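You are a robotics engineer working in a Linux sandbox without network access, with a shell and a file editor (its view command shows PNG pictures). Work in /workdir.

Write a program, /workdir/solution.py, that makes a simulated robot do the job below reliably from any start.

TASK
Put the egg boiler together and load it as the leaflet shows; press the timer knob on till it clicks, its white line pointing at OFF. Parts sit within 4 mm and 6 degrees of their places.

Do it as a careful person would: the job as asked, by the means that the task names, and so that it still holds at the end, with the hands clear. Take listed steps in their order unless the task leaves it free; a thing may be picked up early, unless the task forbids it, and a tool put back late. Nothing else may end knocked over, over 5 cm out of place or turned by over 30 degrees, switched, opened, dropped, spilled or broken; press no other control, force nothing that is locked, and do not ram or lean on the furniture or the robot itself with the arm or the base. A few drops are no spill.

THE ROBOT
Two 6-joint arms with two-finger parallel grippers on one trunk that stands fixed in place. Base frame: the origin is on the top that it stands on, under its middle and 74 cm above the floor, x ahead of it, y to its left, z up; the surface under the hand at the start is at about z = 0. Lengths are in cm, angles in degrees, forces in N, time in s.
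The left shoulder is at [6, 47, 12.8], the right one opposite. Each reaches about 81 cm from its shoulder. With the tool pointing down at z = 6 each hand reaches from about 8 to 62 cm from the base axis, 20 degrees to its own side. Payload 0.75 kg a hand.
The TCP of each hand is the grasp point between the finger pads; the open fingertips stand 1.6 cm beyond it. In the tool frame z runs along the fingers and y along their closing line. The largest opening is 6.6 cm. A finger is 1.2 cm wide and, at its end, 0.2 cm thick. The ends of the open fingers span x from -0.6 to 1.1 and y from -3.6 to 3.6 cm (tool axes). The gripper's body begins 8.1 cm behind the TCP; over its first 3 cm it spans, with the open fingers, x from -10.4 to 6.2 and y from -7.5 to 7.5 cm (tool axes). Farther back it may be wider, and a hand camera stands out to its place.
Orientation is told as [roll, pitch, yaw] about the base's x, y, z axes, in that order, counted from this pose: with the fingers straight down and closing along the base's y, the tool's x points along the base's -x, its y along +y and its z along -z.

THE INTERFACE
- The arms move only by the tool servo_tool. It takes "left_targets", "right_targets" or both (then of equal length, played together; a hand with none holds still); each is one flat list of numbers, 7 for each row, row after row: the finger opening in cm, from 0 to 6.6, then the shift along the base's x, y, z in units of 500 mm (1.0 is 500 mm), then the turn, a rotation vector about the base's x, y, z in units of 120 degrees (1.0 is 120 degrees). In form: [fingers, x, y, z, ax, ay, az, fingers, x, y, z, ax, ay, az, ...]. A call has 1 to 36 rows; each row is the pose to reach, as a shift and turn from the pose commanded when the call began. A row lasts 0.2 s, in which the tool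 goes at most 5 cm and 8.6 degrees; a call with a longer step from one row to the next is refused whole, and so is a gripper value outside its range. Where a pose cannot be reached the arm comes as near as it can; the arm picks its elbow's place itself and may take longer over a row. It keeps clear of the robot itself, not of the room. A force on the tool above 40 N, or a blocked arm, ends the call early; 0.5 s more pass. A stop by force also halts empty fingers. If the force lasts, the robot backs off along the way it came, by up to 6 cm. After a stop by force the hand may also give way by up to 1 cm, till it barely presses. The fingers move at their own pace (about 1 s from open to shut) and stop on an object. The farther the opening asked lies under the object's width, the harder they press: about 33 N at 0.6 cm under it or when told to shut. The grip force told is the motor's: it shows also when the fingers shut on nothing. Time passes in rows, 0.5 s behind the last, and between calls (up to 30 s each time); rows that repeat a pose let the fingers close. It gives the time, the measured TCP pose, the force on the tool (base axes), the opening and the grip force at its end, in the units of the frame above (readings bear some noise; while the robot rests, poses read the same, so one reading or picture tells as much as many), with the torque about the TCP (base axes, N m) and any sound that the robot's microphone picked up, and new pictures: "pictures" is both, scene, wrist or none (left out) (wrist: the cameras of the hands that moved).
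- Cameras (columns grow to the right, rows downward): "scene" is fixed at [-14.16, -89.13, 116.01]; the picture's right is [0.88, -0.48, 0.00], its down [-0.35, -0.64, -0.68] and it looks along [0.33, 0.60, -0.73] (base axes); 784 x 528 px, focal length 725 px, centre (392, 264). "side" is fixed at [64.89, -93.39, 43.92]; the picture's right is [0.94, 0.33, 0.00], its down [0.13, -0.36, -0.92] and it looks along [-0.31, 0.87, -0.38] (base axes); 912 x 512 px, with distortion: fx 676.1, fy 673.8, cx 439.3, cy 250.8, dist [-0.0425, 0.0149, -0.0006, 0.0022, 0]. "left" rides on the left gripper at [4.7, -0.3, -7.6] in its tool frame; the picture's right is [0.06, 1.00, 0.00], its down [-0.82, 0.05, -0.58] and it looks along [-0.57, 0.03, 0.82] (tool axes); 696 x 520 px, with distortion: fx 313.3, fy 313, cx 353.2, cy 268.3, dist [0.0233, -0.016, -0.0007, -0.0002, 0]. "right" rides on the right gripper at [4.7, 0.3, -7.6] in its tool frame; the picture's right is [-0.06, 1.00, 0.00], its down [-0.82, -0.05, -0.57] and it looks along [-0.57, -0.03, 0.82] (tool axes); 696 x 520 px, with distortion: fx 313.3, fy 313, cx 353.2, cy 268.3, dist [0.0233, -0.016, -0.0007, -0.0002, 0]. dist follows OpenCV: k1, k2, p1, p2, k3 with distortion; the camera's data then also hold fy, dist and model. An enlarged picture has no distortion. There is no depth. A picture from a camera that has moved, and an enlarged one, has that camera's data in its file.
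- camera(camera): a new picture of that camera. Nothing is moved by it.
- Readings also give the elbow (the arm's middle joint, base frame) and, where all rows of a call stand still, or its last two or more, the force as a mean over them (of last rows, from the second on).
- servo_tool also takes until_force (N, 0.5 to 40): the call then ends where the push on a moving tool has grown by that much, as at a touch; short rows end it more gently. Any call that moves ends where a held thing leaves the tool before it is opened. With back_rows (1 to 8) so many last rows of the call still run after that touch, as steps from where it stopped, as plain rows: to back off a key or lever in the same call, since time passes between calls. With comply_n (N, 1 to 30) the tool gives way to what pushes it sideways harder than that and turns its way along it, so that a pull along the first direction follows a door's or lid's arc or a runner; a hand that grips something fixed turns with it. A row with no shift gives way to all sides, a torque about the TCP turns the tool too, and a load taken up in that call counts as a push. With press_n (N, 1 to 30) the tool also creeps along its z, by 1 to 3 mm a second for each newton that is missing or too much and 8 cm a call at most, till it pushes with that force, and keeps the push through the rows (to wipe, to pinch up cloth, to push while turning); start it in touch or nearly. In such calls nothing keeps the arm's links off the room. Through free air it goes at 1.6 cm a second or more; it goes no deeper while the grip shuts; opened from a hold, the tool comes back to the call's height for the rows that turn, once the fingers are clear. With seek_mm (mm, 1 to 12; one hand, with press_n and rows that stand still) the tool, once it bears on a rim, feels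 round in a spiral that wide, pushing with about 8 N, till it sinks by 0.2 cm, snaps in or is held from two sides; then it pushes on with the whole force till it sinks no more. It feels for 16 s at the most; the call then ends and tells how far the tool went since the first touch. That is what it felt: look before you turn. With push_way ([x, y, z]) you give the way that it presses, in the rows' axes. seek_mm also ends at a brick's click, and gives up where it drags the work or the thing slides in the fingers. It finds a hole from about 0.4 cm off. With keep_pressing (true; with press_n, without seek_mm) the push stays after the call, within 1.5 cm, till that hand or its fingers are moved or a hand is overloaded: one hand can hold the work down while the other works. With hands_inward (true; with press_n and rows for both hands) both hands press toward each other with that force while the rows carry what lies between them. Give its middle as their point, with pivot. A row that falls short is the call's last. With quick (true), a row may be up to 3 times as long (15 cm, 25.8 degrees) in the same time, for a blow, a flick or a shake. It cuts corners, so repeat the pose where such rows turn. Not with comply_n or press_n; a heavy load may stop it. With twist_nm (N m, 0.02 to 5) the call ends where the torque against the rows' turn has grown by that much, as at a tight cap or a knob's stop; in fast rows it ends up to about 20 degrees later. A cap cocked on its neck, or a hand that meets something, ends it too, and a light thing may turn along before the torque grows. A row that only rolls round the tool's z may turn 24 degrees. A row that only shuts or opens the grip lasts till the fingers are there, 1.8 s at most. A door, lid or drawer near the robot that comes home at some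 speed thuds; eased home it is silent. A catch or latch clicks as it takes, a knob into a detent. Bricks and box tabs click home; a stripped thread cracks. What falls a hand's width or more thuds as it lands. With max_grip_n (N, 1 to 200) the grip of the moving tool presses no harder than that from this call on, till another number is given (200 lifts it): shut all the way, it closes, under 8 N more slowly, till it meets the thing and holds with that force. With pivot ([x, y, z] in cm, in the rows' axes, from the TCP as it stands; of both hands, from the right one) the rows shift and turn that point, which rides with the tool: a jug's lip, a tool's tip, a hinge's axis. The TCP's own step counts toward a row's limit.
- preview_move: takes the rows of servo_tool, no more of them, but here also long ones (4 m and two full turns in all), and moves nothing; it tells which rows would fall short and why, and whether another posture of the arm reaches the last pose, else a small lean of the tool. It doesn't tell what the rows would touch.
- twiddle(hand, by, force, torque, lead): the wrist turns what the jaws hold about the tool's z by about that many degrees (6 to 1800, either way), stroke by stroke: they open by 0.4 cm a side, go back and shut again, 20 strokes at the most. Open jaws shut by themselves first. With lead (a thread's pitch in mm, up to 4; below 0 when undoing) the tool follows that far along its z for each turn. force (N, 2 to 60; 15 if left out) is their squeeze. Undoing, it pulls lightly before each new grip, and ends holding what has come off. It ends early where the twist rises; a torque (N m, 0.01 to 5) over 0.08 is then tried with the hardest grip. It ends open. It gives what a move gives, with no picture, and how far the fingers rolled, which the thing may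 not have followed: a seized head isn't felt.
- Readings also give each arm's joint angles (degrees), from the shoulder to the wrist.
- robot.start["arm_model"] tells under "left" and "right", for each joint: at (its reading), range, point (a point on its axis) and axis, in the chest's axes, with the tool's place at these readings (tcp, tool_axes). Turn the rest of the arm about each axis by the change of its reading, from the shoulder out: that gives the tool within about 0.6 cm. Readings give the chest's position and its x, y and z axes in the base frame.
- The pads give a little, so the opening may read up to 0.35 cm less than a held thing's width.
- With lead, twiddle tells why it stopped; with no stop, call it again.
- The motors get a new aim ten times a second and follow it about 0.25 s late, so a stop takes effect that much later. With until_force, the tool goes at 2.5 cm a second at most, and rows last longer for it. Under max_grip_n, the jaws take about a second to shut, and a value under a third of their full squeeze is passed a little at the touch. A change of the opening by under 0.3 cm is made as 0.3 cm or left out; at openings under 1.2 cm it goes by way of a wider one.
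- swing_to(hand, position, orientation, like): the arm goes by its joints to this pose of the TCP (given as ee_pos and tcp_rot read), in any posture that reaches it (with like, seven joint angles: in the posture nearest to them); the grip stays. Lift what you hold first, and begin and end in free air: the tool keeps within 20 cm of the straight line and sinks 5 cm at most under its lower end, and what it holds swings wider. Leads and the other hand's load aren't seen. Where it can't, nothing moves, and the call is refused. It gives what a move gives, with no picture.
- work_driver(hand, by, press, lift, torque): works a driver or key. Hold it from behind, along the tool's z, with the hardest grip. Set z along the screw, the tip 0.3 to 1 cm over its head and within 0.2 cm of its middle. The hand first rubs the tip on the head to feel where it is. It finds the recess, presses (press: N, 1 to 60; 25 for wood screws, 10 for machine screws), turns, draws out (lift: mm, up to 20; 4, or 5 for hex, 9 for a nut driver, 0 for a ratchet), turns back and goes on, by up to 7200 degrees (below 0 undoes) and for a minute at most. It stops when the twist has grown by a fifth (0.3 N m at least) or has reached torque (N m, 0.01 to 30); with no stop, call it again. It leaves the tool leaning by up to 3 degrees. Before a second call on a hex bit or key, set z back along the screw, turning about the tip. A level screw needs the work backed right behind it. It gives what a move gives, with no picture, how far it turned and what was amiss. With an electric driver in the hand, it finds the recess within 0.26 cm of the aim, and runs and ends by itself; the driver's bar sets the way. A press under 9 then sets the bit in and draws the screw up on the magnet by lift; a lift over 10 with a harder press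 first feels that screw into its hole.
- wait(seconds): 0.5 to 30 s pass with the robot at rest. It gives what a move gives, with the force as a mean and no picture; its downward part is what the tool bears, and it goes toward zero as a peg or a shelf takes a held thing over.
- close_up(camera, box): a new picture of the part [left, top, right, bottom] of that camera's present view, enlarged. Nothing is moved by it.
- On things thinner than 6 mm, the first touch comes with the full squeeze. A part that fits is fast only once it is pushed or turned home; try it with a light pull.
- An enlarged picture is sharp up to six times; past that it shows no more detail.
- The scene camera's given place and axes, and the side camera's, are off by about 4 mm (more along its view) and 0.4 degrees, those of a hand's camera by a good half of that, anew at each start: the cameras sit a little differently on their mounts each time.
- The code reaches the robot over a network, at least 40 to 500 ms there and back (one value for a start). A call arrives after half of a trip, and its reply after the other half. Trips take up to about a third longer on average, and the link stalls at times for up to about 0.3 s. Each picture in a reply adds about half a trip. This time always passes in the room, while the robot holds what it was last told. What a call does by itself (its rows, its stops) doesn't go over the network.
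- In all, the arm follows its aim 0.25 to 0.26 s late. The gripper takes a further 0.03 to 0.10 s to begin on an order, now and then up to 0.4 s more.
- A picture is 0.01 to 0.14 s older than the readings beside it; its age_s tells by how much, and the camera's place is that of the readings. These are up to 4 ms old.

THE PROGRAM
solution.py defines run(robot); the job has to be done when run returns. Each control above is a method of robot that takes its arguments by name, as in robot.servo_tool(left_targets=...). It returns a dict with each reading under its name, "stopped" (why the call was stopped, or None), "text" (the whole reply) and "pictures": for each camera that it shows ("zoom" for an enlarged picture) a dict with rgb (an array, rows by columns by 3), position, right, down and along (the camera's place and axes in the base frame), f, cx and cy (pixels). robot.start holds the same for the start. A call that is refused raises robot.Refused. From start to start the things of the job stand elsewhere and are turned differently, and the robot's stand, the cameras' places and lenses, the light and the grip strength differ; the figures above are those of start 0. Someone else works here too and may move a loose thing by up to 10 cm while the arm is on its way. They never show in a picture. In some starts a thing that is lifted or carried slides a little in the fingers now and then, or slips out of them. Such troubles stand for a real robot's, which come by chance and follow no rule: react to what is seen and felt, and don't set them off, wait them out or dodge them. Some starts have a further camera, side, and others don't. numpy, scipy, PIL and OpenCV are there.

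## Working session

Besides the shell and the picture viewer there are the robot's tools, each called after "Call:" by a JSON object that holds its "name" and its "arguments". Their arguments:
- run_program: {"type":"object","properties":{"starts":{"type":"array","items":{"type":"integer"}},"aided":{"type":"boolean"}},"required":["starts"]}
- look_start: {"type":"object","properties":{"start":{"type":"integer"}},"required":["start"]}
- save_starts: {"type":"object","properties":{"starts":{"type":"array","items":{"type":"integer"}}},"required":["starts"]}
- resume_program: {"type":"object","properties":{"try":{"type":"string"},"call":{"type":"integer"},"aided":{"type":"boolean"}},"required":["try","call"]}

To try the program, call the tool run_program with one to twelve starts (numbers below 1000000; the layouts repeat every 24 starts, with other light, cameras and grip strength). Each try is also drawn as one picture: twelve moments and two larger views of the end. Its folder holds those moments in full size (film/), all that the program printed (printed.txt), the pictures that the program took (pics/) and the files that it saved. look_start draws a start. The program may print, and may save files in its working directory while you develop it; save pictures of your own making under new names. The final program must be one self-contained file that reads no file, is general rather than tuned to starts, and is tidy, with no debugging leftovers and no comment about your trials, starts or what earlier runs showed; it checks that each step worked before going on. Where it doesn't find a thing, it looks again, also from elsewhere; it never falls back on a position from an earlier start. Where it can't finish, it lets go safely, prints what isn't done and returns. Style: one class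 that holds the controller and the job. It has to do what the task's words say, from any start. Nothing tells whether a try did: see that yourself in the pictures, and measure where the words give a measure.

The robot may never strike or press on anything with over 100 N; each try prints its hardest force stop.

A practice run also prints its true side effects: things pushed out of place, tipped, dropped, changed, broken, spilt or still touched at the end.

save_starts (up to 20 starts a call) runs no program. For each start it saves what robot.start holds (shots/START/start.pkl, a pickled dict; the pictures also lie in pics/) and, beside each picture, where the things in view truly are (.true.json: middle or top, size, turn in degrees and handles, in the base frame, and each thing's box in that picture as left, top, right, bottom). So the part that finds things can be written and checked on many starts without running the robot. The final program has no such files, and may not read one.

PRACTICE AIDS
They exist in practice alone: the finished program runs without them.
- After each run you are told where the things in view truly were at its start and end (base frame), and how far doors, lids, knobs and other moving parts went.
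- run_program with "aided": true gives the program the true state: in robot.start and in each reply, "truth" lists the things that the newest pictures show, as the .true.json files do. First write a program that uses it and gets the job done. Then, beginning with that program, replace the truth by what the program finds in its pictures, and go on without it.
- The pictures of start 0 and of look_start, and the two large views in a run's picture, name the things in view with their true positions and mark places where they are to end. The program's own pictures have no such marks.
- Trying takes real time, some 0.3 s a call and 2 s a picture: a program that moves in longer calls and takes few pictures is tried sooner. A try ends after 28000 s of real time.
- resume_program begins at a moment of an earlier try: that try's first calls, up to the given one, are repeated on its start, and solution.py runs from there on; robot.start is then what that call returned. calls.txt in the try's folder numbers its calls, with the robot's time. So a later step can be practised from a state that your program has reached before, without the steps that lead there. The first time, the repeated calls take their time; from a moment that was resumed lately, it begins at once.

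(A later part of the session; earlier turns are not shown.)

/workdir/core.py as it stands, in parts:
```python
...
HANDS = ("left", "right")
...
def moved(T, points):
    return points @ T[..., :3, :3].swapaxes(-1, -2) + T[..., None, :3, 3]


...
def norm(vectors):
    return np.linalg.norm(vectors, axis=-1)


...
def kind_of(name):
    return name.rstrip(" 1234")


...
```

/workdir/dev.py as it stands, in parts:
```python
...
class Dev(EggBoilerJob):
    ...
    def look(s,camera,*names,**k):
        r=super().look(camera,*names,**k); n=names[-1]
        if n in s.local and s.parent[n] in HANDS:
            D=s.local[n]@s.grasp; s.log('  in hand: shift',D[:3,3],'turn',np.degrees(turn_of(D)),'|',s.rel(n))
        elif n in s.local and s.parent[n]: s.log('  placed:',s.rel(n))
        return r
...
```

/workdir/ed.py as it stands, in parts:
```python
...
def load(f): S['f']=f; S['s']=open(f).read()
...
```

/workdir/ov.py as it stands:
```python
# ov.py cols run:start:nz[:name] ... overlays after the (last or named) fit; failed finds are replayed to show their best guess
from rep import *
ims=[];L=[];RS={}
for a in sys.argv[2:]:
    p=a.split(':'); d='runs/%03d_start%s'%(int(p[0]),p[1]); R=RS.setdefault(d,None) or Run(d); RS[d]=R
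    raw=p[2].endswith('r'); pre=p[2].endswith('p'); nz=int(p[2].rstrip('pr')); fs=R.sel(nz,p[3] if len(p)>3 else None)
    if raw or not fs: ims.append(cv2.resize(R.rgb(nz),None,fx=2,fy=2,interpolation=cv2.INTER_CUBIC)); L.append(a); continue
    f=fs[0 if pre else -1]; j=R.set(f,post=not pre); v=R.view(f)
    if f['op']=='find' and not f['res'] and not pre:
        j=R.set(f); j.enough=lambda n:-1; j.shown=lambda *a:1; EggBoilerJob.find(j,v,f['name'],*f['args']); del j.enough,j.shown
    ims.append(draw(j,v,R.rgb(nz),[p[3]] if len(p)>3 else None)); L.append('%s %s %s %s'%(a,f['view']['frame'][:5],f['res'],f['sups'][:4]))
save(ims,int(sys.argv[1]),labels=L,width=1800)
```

View /workdir/view/a.png

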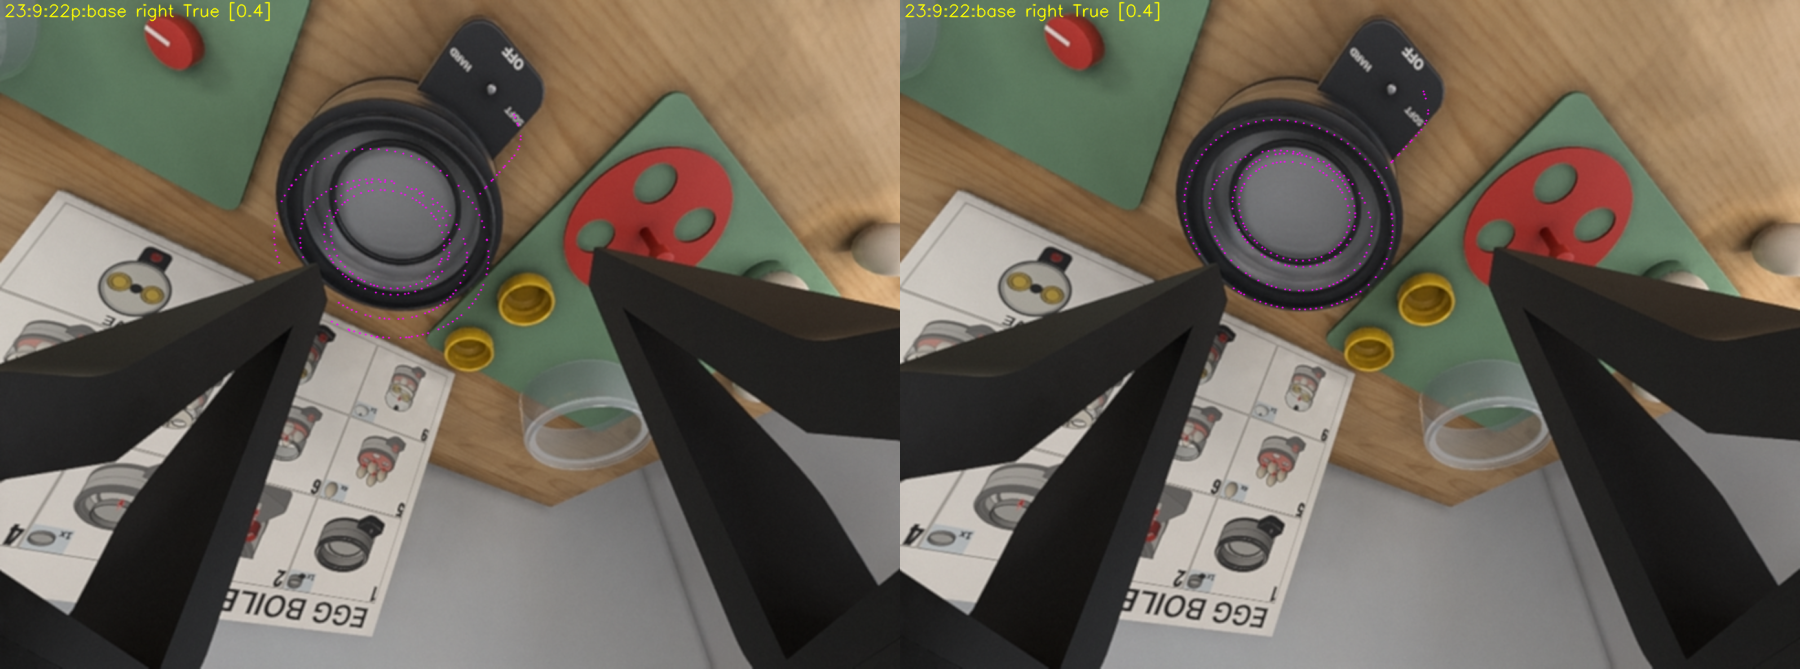

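```bash
cd /workdir; grep -vE "track|find " runs/023_start34/printed.txt | sed -n '/INSTALL egg call/,$p' | cut -c1-200 | sed -e 's/in hand: shift/ih/' | head -48; python3 - <<'E'
import pickle
C=pickle.load(open('/workdir/runs/023_start34/rec.pkl','rb'))['calls']
last=None
for i in range(130,200):
    e=sorted([(tuple(t['centre']),t['tilt']) for t in C[i][2].get('truth') or [] if t['name']=='white egg'])
    if e!=last and C[i][0]=='servo_tool': print(i,C[i][2].get('left_gripper_width'),C[i][2].get('right_gripper_width'),C[i][2].get('heard'),e)
    last=e
E
```

```text
[147 z64] INSTALL egg call 147 clock 237.5
[147 z64] MOVE egg 4
[147 z64] ROUTE egg 4 left z [ 0.21 -0.55 -0.81] y [-0.93 -0.36 -0.  ]  [33.99 48.84  2.46]
[149 z64] travel left [32.66 52.22  7.25] q [ 35.   9. 121. -37.  65. -55.] miss [-0.06 -0.18 -0.41] 9.0s cpu 0.0
[151 z65] glide (0.25,) [3.22 0.17] left [-0.16 -0.04 -0.1 ] [-0.1  -0.22 -0.03] F [1.2, 2.4, 4.3]
[154 z66] glide () [1.97 0.16 0.11] left [-0.01  0.09 -0.1 ] [0.15 0.4  0.33] F [-2.2, -1.0, -5.6]
[155 z66] fingers (0, 14) 4.06 12.4
[156 z66] glide (1,) [1.8  0.23] left [ 0.17  0.16 -0.02] [-0.04  0.22  0.15] F [-1.4, -0.9, -7.3]
[157 z67]   ih [-0.24 -0.    0.29] turn [-0.88 -0.49 -0.25] | egg 4 in base [  7.95 -50.09   5.27] turn [ 19.59 -53.78]
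[158 z67] FOLLOW False ['heard: crash', 'stopped in row 6 (left hand): the held thing left the tool; the commanded pose is now the measured one']
Trying again: the left arm was stopped: stopped in row 6 (left hand): the held thing left the tool; the commanded pose is now the measured one.
[158 z67] RECOVER egg 4
[159 z67] fingers (6.5,) 6.53 0.0
[160 z67] glide (1, 2) [3.05 0.13] left [0.13 0.04 0.  ] [-0.09 -0.02 -0.01] F [1.1, -0.7, -4.9]
[160 z67] LOCATE egg 4
[161 z67] travel left [31.6  48.59 29.17] q [  2.  -4.  83.   2. 105.  -1.] miss [-0.13 -0.06  0.25] 4.7s cpu 0.0
[163 z68] travel left [25.57 39.68 26.67] q [-36. -20. 101.  16.  95. -81.] miss [ 0.19  0.   -0.35] 4.6s cpu 0.0
[165 z69] travel left [25.02 56.69 26.67] q [ 40. -19. 101. -14.  94.  80.] miss [-0.06  0.01  0.03] 6.4s cpu 0.0
[167 z70] travel left [26.   43.01 27.79] q [-12. -17.  96.   1. 100.  -0.] miss [ 0.08 -0.03 -0.01] 4.6s cpu 0.0
[168 z70] travel right [ 26.   -42.99  27.79] q [ 13. -18.  96.  -3. 102.   2.] miss [ 0.1  -0.04 -0.17] 3.2s cpu 0.0
[169 z70] travel left [20.9   3.55 24.17] q [-82.  24.  64.  24.  83. -71.] miss [0.1  0.04 0.28] 3.9s cpu 0.0
[171 z71] travel left [20.31 24.7  28.35] q [-61.  -9.  87.   5.  96. -40.] miss [-0.13 -0.08 -0.73] 5.0s cpu 0.0
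[175 z74] travel left [19.6  34.73 28.88] q [-43. -22.  97.   1. 103. -90.] miss [ 0.33 -0.28 -0.19] 6.6s cpu 0.0
[179 z77] travel left [35.76 42.3  26.68] q [-5. -9. 94. -5. 81. 25.] miss [ 0.06 -0.32  0.18] 6.2s cpu 0.0
[182 z79] travel left [27.79 18.89 24.19] q [-64.   0.  92.  22.  72. -58.] miss [-0.08  0.07  0.31] 5.4s cpu 0.0
[185 z81] travel left [40.21 19.92 20.97] q [-32.   7.  94. -20.  49.  38.] miss [ 0.21  0.05 -0.04] 6.0s cpu 0.0
[187 z82] travel left [26.   43.01 27.79] q [-13. -18.  97.   2. 100.  -1.] miss [ 0.17 -0.01 -0.18] 5.7s cpu 0.0
[188 z82] travel right [20.65 -3.49 24.48] q [ 82.  24.  62. -25.  86.  71.] miss [ 0.   -0.09  0.38] 3.9s cpu 0.0
[190 z83] travel right [ 20.16 -24.64  28.72] q [61. -9. 87. -7. 97. 41.] miss [-0.22 -0.14 -0.46] 4.9s cpu 0.0
[192 z84] travel right [ 19.63 -34.58  29.25] q [ 43. -21.  95.  -3. 106.  90.] miss [ 0.12  0.17 -0.22] 5.8s cpu 0.0
[194 z85] travel right [ 35.54 -42.3   27.01] q [  6.  -9.  93.   3.  83. -23.] miss [0.1  0.04 0.32] 5.3s cpu 0.0
[197 z87] travel right [ 27.53 -18.82  24.48] q [ 64.  -0.  92. -24.  75.  59.] miss [-0.19  0.01  0.03] 5.6s cpu 0.0
[199 z88] travel right [ 39.98 -20.12  21.21] q [ 32.   7.  94.  19.  51. -38.] miss [ 0.05 -0.15 -0.07] 6.2s cpu 0.0
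[201 z89] travel right [ 26.   -42.99  27.79] q [ 13. -19.  97.  -3. 101.   2.] miss [ 0.28 -0.05 -0.23] 5.8s cpu 0.0
[201 z89] MISSING egg 4
Trying again: the egg 4 is nowhere to be seen.
[201 z89] RECOVER egg 4
[201 z89] LOCATE egg 4
[202 z89] travel left [32.05 15.7  24.2 ] q [-46.   6.  86. -11.  65.  29.] miss [-0.13 -0.03  0.11] 3.4s cpu 0.0
[204 z90] travel left [25.99 29.12 28.37] q [-41.  -9.  88.  -2.  95.  40.] miss [ 0.15 -0.07 -0.45] 5.0s cpu 0.0
[207 z92] travel left [18.49 39.28 28.89] q [-33. -28. 100.   1. 106. -19.] miss [ 0.15 -0.1  -0.4 ] 6.3s cpu 0.0
[212 z96] travel left [46.32 47.99 26.69] q [  7.  22.  60. -13. 100.  95.] miss [-0.07 -0.1   0.32] 6.5s cpu 0.0
[214 z97] travel left [38.4  31.45 24.2 ] q [-16.  -0.  91. -19.  73.  57.] miss [ 0.15  0.05 -0.66] 4.8s cpu 0.0
[216 z98] travel left [50.47 22.38 20.98] q [-18.  32.  60. -33.  78.  77.] miss [0.   0.1  0.03] 4.8s cpu 0.0
[218 z99] travel left [26.   43.01 27.79] q [-13. -18.  96.   1. 100.  -1.] miss [ 0.06  0.13 -0.62] 6.4s cpu 0.0
[219 z99] travel right [ 31.87 -15.9   24.49] q [ 46.   5.  86.   8.  68. -28.] miss [-0.06  0.07 -0.  ] 3.5s cpu 0.0
[222 z101] travel right [ 25.87 -29.24  28.72] q [ 40.  -8.  86.   0.  98. -38.] miss [ 0.06 -0.1  -0.7 ] 4.8s cpu 0.0
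[227 z105] travel right [ 18.36 -39.22  29.25] q [ 32. -28. 100.  -2. 108.  20.] miss [ 0.21  0.22 -0.07] 6.5s cpu 0.0
130 1.44 6.59 None [((18.8, 44.6, 2.0), 101), ((25.1, 33.7, 4.3), 0), ((31.9, 33.6, 4.3), 0), ((34.2, 48.4, 2.2), 88)]
154 4.06 6.59 None [((18.8, 44.6, 2.0), 101), ((25.1, 33.7, 4.3), 0), ((31.9, 33.6, 4.3), 0), ((34.4, 48.4, 2.1), 87)]
155 4.06 6.59 None [((18.8, 44.6, 2.0), 101), ((25.1, 33.7, 4.3), 0), ((31.9, 33.6, 4.3), 0), ((34.2, 48.3, 5.1), 87)]
157 1.7 6.59 crash [((-821.0, -7.3, -6073.9), 88), ((18.8, 44.6, 2.0), 101), ((25.1, 33.7, 4.3), 0), ((31.9, 33.6, 4.3), 0)]
```

```bash
cd /workdir; python3 - <<'E'
import pickle,glob,numpy as np
for d in sorted(glob.glob('runs/0[12]*_start*')):
    try: C=pickle.load(open(d+'/rec.pkl','rb'))['calls']
    except Exception: continue
    for i,(k,kw,x) in enumerate(C):
        if k=='servo_tool' and (x['stopped'] and 'held thing' in x['stopped'] or x.get('heard') and x['heard'] not in('snap','pop','click')):
            h='left' if 'left_targets' in kw else 'right'; p=next(c[2] for c in C[i-1::-1] if c[0]=='servo_tool'); rows=np.reshape(kw[h+'_targets'],(-1,7))
            g=next(j for j in range(i,0,-1) if 'max_grip_n' in C[j][1]); 
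            print(d[5:],i,x.get('heard'),(x['stopped'] or '')[11:17],len(rows),'from',p[h+'_ee_pos'],'to',x[h+'_ee_pos'],'w',p[h+'_gripper_width'],x[h+'_gripper_width'],'grip %.1fs ago'%(x['clock']-C[g][2]['clock']),'op',rows[0,0])
E
```

```text
015_start22 118 None row 6  6 from [29.14, 14.49, 6.31] to [29.06, 14.48, 9.4] w 1.48 0.0 grip 2.5s ago op 0.0
018_start10 254 crash row 5  34 from [33.75, 48.75, 5.5] to [35.47, 47.88, 12.44] w 4.1 1.28 grip 6.1s ago op 0.0
022_start4 269 None row 5  20 from [31.8, 39.73, 7.35] to [35.45, 35.17, 12.33] w 4.06 1.67 grip 5.3s ago op 0.0
022_start9 124 None row 6  6 from [30.28, 15.96, 5.24] to [30.13, 15.87, 8.29] w 1.44 0.0 grip 2.2s ago op 0.0
023_start16 461 None row 4  6 from [38.92, -0.18, 15.6] to [38.79, -0.01, 17.07] w 5.49 5.38 grip 2.3s ago op 0.0
023_start34 157 crash row 6  29 from [33.76, 48.37, 5.23] to [33.76, 48.43, 17.22] w 4.06 1.7 grip 4.9s ago op 0.0
```

```bash
cd /workdir; python3 - <<'E'
import re,glob,numpy as np
# slides: change of in-hand shift between successive looks
for f in sorted(glob.glob('runs/0[12][089123]_start*/printed.txt')):
    last=None
    for l in open(f):
        if 'ROUTE' in l: last=None; route=l
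        m=re.search(r'^\[(\d+).*in hand: shift \[(.*?)\] turn \[(.*?)\] \| (.*?) in base \[(.*?)\]',l)
        if m:
            s=np.array(m[2].split(),float); t=np.array(m[3].split(),float); p=np.array(m[5].split(),float)
            ref=last[0] if last else np.zeros(3)
            if np.linalg.norm(s-ref)>(.35 if last else .6): print(f[5:-12],m[1],m[4],'first' if not last else 'n%d'%last[3],(s-ref).round(2),'turn',(t-(last[1] if last else 0)).round(0),'z',p[2])
            last=(s,t,p,(last[3]+1 if last else 1))
E
```

```text
012_start12 70 knob n6 [ 1.11 -0.11 -0.57] turn [ -5. -29.  12.] z 3.44
018_start10 140 egg rack n1 [-0.08 -0.24  0.43] turn [0. 0. 1.] z 9.17
018_start10 143 egg rack n2 [ 0.05  0.23 -0.37] turn [-0. -0. -1.] z 8.24
018_start12 160 egg 2 n3 [-0.03 -0.37  0.06] turn [ 3.  1. -1.] z 9.75
018_start12 163 egg 2 n4 [ 0.01  0.36 -0.01] turn [-3. -0.  2.] z 10.54
018_start3 60 knob n1 [ 0.29 -0.   -0.32] turn [-1. -1. -0.] z 5.68
018_start3 165 egg 4 n1 [ 0.11 -0.05  0.64] turn [-0.  0.  0.] z 11.07
018_start3 168 egg 4 n2 [ 0.02  0.16 -0.68] turn [ 0.  0. -0.] z 10.52
018_start5 323 egg 1 n1 [-0.17  0.5  -0.14] turn [ 2. -1.  1.] z 12.33
018_start5 326 egg 1 n2 [ 0.08 -0.5   0.3 ] turn [-3.  4. -0.] z 9.42
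022_start1 417 cup rack n1 [0.14 0.02 0.37] turn [-2.  0. -4.] z 15.56
022_start10 248 egg 4 n2 [ 0.35  0.43 -0.14] turn [  6. -21.  11.] z 11.39
022_start10 253 egg 4 n3 [-0.26 -0.44  0.05] turn [ 4. -2. -2.] z 9.52
022_start13 206 egg 2 first [-0.69  0.01 -0.67] turn [ -1. -26.   1.] z 5.54
022_start13 229 egg 2 n1 [-1.25  0.05 -0.18] turn [-0. -5. -3.] z 13.07
022_start13 434 ring n1 [0.34 0.02 0.66] turn [-0. -5. -0.] z 13.25
022_start7 218 egg 1 n3 [ 0.02 -0.63  0.23] turn [-11.  10.   6.] z 9.62
022_start7 221 egg 1 n4 [-0.07  0.6  -0.15] turn [12. -5. -3.] z 10.68
023_start15 448 egg 2 n2 [-0.15 -0.67  0.15] turn [15.  5. -8.] z 10.04
023_start15 453 egg 2 n3 [0.21 0.62 0.3 ] turn [ 5.  0. -2.] z 9.22
023_start16 180 egg 4 first [-0.69 -0.01 -0.27] turn [ -1. -12.   1.] z 5.35
023_start27 163 egg 4 n1 [0.25 0.27 0.41] turn [ 1.  1. -0.] z 12.7
023_start27 166 egg 4 n2 [-0.37 -0.25 -0.04] turn [-0. -1. -1.] z 11.01
023_start32 286 egg 1 n1 [-0.7  -0.32  0.59] turn [ 4. 10. -2.] z 11.9
023_start32 289 egg 1 n2 [0.27 0.24 0.02] turn [-1.  1.  0.] z 10.3
023_start9 90 knob n1 [-0.95  0.13  0.17] turn [ -2.  37. -11.] z 8.37
023_start9 116 knob n1 [ 0.22 -0.07 -0.31] turn [ -6. -16. -15.] z 8.67
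023_start9 140 knob n1 [ 0.87  0.14 -0.2 ] turn [  6. -32.  13.] z 8.7
```

```bash
cd /workdir; cat > /tmp/g.py <<'E'
import pickle,glob,numpy as np
from core import *
np.set_printoptions(suppress=True,precision=2,linewidth=170)
# widest point of the held egg in tool frame at first look in hand
for d in sorted(glob.glob('runs/02[23]*_start*')+glob.glob('runs/018*')):
    try: r=pickle.load(open(d+'/rec.pkl','rb'))
    except Exception: continue
    prev=None; out=[]
    for f in r['fits']:
        n=f['name']
        if kind_of(n)!='egg' or f['op']!='track': continue
        par,loc,off=f['post']
        held=par.get(n) in HANDS
        if held and prev!=n:
            p=moved(loc[n],np.array([[0,0,-.3]]))[0]; out.append('z%d(%.1f,%.1f)'%(f['view']['nz'],p[0],p[2]))
        prev=n if held else None
    print(d[5:],' '.join(out))
E
OMP_NUM_THREADS=1 python3 /tmp/g.py; python3 ov.py 3 23:34:66r 23:34:67r "23:34:67:egg 4" >/dev/null 2>&1
```

```text
018_start0 z93(0.1,0.8) z104(0.5,0.6) z115(0.3,0.7) z126(0.3,0.7) z137(0.3,0.7) z148(0.5,0.8)
018_start1 z188(0.3,0.8) z199(0.3,0.7) z210(0.4,0.8) z221(0.4,0.7)
018_start10 z71(0.2,0.7) z82(0.5,0.7) z89(0.2,0.8) z100(0.3,0.8) z143(0.4,1.0) z270(0.4,0.9) z307(0.5,0.9) z326(0.2,0.7)
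018_start12 z69(0.5,0.8) z84(0.4,0.7) z91(0.4,0.7) z102(0.3,0.8) z113(0.4,0.8) z124(0.4,0.7)
018_start17 z90(0.4,0.9) z101(0.6,0.8) z112(0.4,0.8) z123(0.3,0.9) z134(0.3,0.7)
018_start20 z75(0.3,1.0) z86(0.2,0.7) z97(0.2,0.7) z108(0.4,1.1)
018_start23 
018_start3 z73(0.4,0.8) z84(0.4,0.7) z95(0.4,0.8) z106(0.3,0.7) z117(0.4,0.8)
018_start5 z104(0.3,0.8) z115(0.4,1.0) z126(0.3,0.8) z137(0.4,0.8) z148(0.3,0.6)
018_start7 z65(0.5,0.7) z76(0.5,0.8) z87(0.2,0.7) z98(0.2,0.8)
022_start0 z77(0.2,0.1) z88(0.3,0.0) z99(0.4,0.7) z110(0.3,0.2) z121(0.2,0.4) z132(0.1,0.1) z139(0.3,0.1) z146(0.4,0.2)
022_start1 z98(0.4,0.5) z109(0.3,0.2) z120(0.1,0.2) z127(0.3,0.1) z134(0.3,0.3) z145(0.3,0.3)
022_start10 z83(0.5,0.1) z94(0.6,0.1) z105(0.6,0.2) z116(0.4,0.1) z127(0.3,0.2) z138(0.3,0.5)
022_start11 z71(0.3,0.1) z82(0.3,0.3) z93(0.3,0.3) z104(0.2,0.3)
022_start13 z84(-0.5,-0.3) z91(0.2,-0.0) z102(0.3,0.1) z113(0.3,0.1) z124(0.4,0.5) z135(0.3,0.1) z146(0.3,0.6) z153(0.6,0.8)
022_start17 z76(0.3,0.2) z87(0.3,0.6) z98(0.2,0.5) z109(0.2,0.3) z120(0.2,0.1) z127(0.2,0.3) z134(0.3,0.4) z145(0.3,0.5)
022_start2 z71(0.3,0.1) z82(0.3,0.1) z93(0.3,0.3) z104(0.3,0.4) z115(0.3,0.3)
022_start23 z108(0.3,0.2) z119(0.4,0.1) z130(0.3,0.5) z141(0.3,0.2) z152(0.2,0.2)
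022_start4 z76(0.4,0.3) z87(0.2,0.2) z98(0.2,0.4) z109(0.3,0.2) z116(0.2,0.3) z127(0.5,0.7) z138(0.4,0.5)
022_start6 z69(0.3,0.2) z80(0.3,0.4) z91(0.3,0.2) z102(0.2,0.2) z113(0.3,0.1)
022_start7 z74(0.5,0.3) z85(0.4,0.6) z100(0.3,0.2) z111(0.3,0.2) z122(0.4,0.7) z133(0.3,0.2)
022_start9 z74(0.3,0.1) z83(0.3,0.1) z94(0.3,0.1) z105(0.4,0.2) z116(0.2,0.7)
023_start0 z72(0.4,0.2) z83(0.5,0.1) z94(0.4,0.7) z105(0.4,0.2) z116(0.4,0.3) z127(0.3,0.2)
023_start15 z138(0.2,0.3) z149(0.5,0.3) z160(0.2,0.3) z171(0.4,0.3) z188(0.2,-0.0)
023_start16 z70(-0.4,0.1) z77(0.2,0.3) z88(0.2,0.4) z99(0.3,0.3) z113(0.4,0.2) z124(0.4,0.4)
023_start18 z73(0.5,0.2) z84(0.3,0.4) z99(0.3,0.3) z110(0.1,0.3) z121(0.3,0.7) z132(0.5,0.8)
023_start21 z72(0.4,0.5) z83(0.4,0.2) z94(0.4,0.3) z105(0.2,0.3) z116(0.3,0.2)
023_start27 z69(0.4,0.4) z80(0.4,0.3) z91(0.4,0.1) z106(0.5,0.6) z117(0.3,0.5) z128(0.4,0.4)
023_start29 z86(0.2,0.4) z97(0.6,0.3) z108(0.4,0.4) z123(0.2,0.4) z134(0.3,0.1)
023_start30 z77(0.3,0.2) z88(0.4,0.4) z99(0.2,0.4) z110(0.3,0.3) z121(0.4,0.3)
023_start32 z68(0.4,0.1) z79(0.3,0.0) z90(0.6,0.2) z101(0.3,0.5) z112(0.6,0.8) z123(0.1,0.3)
023_start34 z67(0.1,0.5)
023_start41 
023_start9 
```

View /workdir/view/a.png

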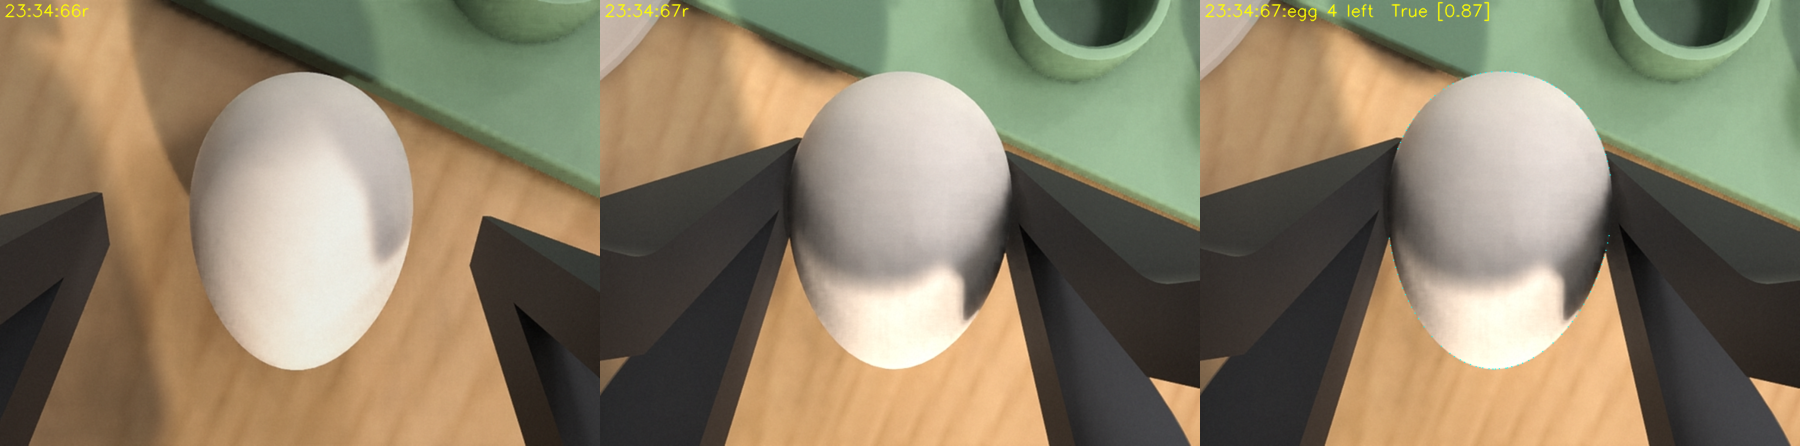

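```bash
cd /workdir; grep -vE "track|find " runs/023_start41/printed.txt | sed -n '/^\[280 /,$p' | cut -c1-190 | sed -e 's/in hand: shift/ih/' | head -60
```

```text
[280 z95]   placed: knob in base [10.94  0.02  2.83] turn [ -0.23   0.04 -52.18] misfit 8.70 TRUE [10.82 -0.01  3.9 ] tilt 0 yaw -52.0
[280 z95] MOVE knob
[280 z95] ROUTE knob right z [ 0.07 -0.03 -1.  ] y [-0.31 -0.95  0.  ] stop [42.4  -3.45  3.76]
[281 z95] travel right [41.56 -3.15 11.01] q [  54.   58.   29.   -6.   89. -112.] miss [ 0.2  -0.02  0.2 ] 19.3s cpu 0.0
[282 z96]   placed: knob in base [10.94 -0.07  3.01] turn [  0.66  -0.62 -52.61]
[284 z96] glide (0.25,) [1.91 0.32 0.03] left [ 0.02 -0.    0.05] [0.13 0.38 0.02] F [12.7, 18.2, 1.8]
[285 z97]   placed: knob in base [10.95 -0.08  3.02] turn [  0.6   -0.72 -52.71]
[290 z97] glide () [1.47 0.16 0.13 0.32 0.19] left [-0.05  0.03  0.23] [ 0.24 -0.    0.08] F [6.6, 7.1, -2.0]
[291 z97] fingers (0, 200) 2.66 32.9
[292 z98]   ih [-0.03  0.01 -0.24] turn [ 0.42  0.1  -0.52] | knob in base [10.94 -0.09  3.04] turn [  0.9   -0.8  -52.32]
Trying again: the right hand is not where it should be.
[292 z98] RECOVER knob
[293 z98] fingers (4,) 4.03 0.0
[294 z98] glide (1, 2) [2.42 0.09] left [ 0.01 -0.07 -0.07] [-0.44 -0.12  0.03] F [-2.3, -1.3, -5.7]
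[294 z98] LOCATE knob
[295 z98] travel right [ 34.19 -13.35  31.13] q [52. 19. 53. -2. 91. -3.] miss [ 0.14 -0.02 -0.7 ] 4.9s cpu 0.0
[298 z100] travel right [37.52 -9.38 23.22] q [51. 28. 58. -2. 78. -3.] miss [-0.12  0.06  0.24] 4.1s cpu 0.0
[300 z102]   placed: knob in base [10.92 -0.07  3.  ] turn [ -0.59  -0.51 -51.72] misfit 8.62 TRUE [10.82 -0.01  3.9 ] tilt 0 yaw -52.0
[300 z102] MOVE knob
[300 z102] ROUTE knob right z [-0.15  0.16 -0.98] y [ 0.74  0.67 -0.01] stop [42.36 -3.52  3.93]
[301 z102] travel right [43.63 -4.85 10.88] q [45. 60. 27. 11. 91. 90.] miss [-0.02 -0.06  0.72] 18.3s cpu 0.0
[302 z103]   placed: knob in base [10.88 -0.05  3.01] turn [  0.97   0.33 -52.19]
[303 z103] glide (0.25,) [1.8  0.21] left [-0.03  0.03  0.34] [-0.06 -0.3  -0.09] F [15.3, 16.3, 0.0]
[304 z104]   placed: knob in base [10.88 -0.06  3.03] turn [  0.4    0.93 -52.11]
[308 z104] glide () [1.37 0.13 0.22 0.24 0.03] left [ 0.    0.02 -0.01] [ 0.12 -0.13 -0.26] F [-1.5, -1.8, -5.0]
[309 z104] fingers (0, 200) 2.66 33.0
[310 z105]   ih [ 0.07 -0.01  0.06] turn [-0.13  0.97 -0.12] | knob in base [10.85 -0.08  3.03] turn [  0.46   1.72 -51.76]
Trying again: the right hand is not where it should be.
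[310 z105] RECOVER knob
[311 z105] fingers (4,) 3.96 0.1
[312 z105] glide (1, 2) [2.52 0.21] left [-0.16 -0.03 -0.19] [-0.22  0.51  0.09] F [2.1, 2.3, -4.2]
[312 z105] LOCATE knob
[313 z105] travel right [ 34.15 -13.35  31.11] q [51. 19. 53. -1. 91. -3.] miss [-0.01  0.11 -0.75] 4.5s cpu 0.0
[316 z107] travel right [37.56 -9.37 23.27] q [51. 28. 58. -2. 78. -3.] miss [-0.06  0.04  0.13] 4.1s cpu 0.0
[318 z109]   placed: knob in base [10.92 -0.05  3.  ] turn [ -0.35  -0.28 -51.23] misfit 8.54 TRUE [10.82 -0.01  3.9 ] tilt 0 yaw -51.0
[318 z109] MOVE knob
[318 z109] ROUTE knob right z [ 0.07 -0.03 -1.  ] y [ 0.3   0.95 -0.01] stop [42.36 -3.51  3.93]
[319 z109] travel right [42.18 -3.4  11.14] q [53. 60. 26. -6. 91. 66.] miss [-0.04 -0.02  0.73] 20.2s cpu 0.0
[320 z110]   placed: knob in base [10.89 -0.07  3.01] turn [ -0.21   1.95 -51.3 ]
[322 z110] glide (0.25,) [1.69 0.54 0.07] left [ 0.06 -0.01  0.08] [ 0.04 -0.07 -0.16] F [13.4, 17.3, -0.6]
[323 z111]   placed: knob in base [10.86 -0.08  3.02] turn [ -0.29   2.46 -51.11]
[325 z111] glide () [1.45 0.17 0.1 ] left [-0.    0.04  0.15] [-0.22 -0.43  0.03] F [-0.3, 0.5, 2.7]
[326 z111] fingers (0, 200) 2.66 32.9
[327 z112]   ih [-0.06 -0.   -0.34] turn [ 0.27 -0.4  -0.5 ] | knob in base [10.88 -0.09  3.06] turn [ -0.39   2.62 -50.66]
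Trying again: the right hand is not where it should be.
[327 z112] RECOVER knob
[328 z112] fingers (4,) 3.96 0.0
[329 z112] glide (1, 2) [2.4  0.21] left [0.08 0.18 0.06] [ 0.23 -0.29 -0.01] F [-1.9, -2.5, -5.6]
[329 z112] LOCATE knob
[330 z112] travel right [ 34.18 -13.36  31.14] q [51. 19. 54. -2. 90. -3.] miss [ 0.06  0.17 -0.62] 3.6s cpu 0.0
[333 z114] travel right [37.54 -9.35 23.26] q [51. 28. 58. -2. 78. -3.] miss [-0.2   0.21  0.06] 4.0s cpu 0.0
[335 z116]   placed: knob in base [10.92 -0.05  3.  ] turn [ -0.51  -0.38 -51.25] misfit 8.54 TRUE [10.82 -0.01  3.9 ] tilt 0 yaw -51.0
[335 z116] MOVE knob
[335 z116] ROUTE knob right z [-0.26  0.41 -0.88] y [-0.84 -0.54  0.  ] stop [42.36 -3.5   3.93]
[336 z116] travel right [44.04 -6.07 10.49] q [ 39.  54.  43.  26.  80. -92.] miss [ 0.06 -0.06  0.36] 16.7s cpu 0.0
[337 z117]   placed: knob in base [10.92 -0.04  3.03] turn [  0.48  -0.68 -51.48]
[338 z117] glide (0.25,) [2.28 0.15] left [-0.09  0.03  0.2 ] [-0.29 -0.39 -0.13] F [5.0, 3.4, 2.0]
[339 z118]   placed: knob in base [10.93 -0.05  3.07] turn [  0.46  -0.65 -51.52]
[344 z118] glide () [1.7  0.23 0.22 0.12 0.13] left [0.06 0.02 0.11] [ 0.11 -0.03 -0.02] F [-1.0, -0.2, -4.2]
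[345 z118] fingers (0, 200) 2.66 33.1
```

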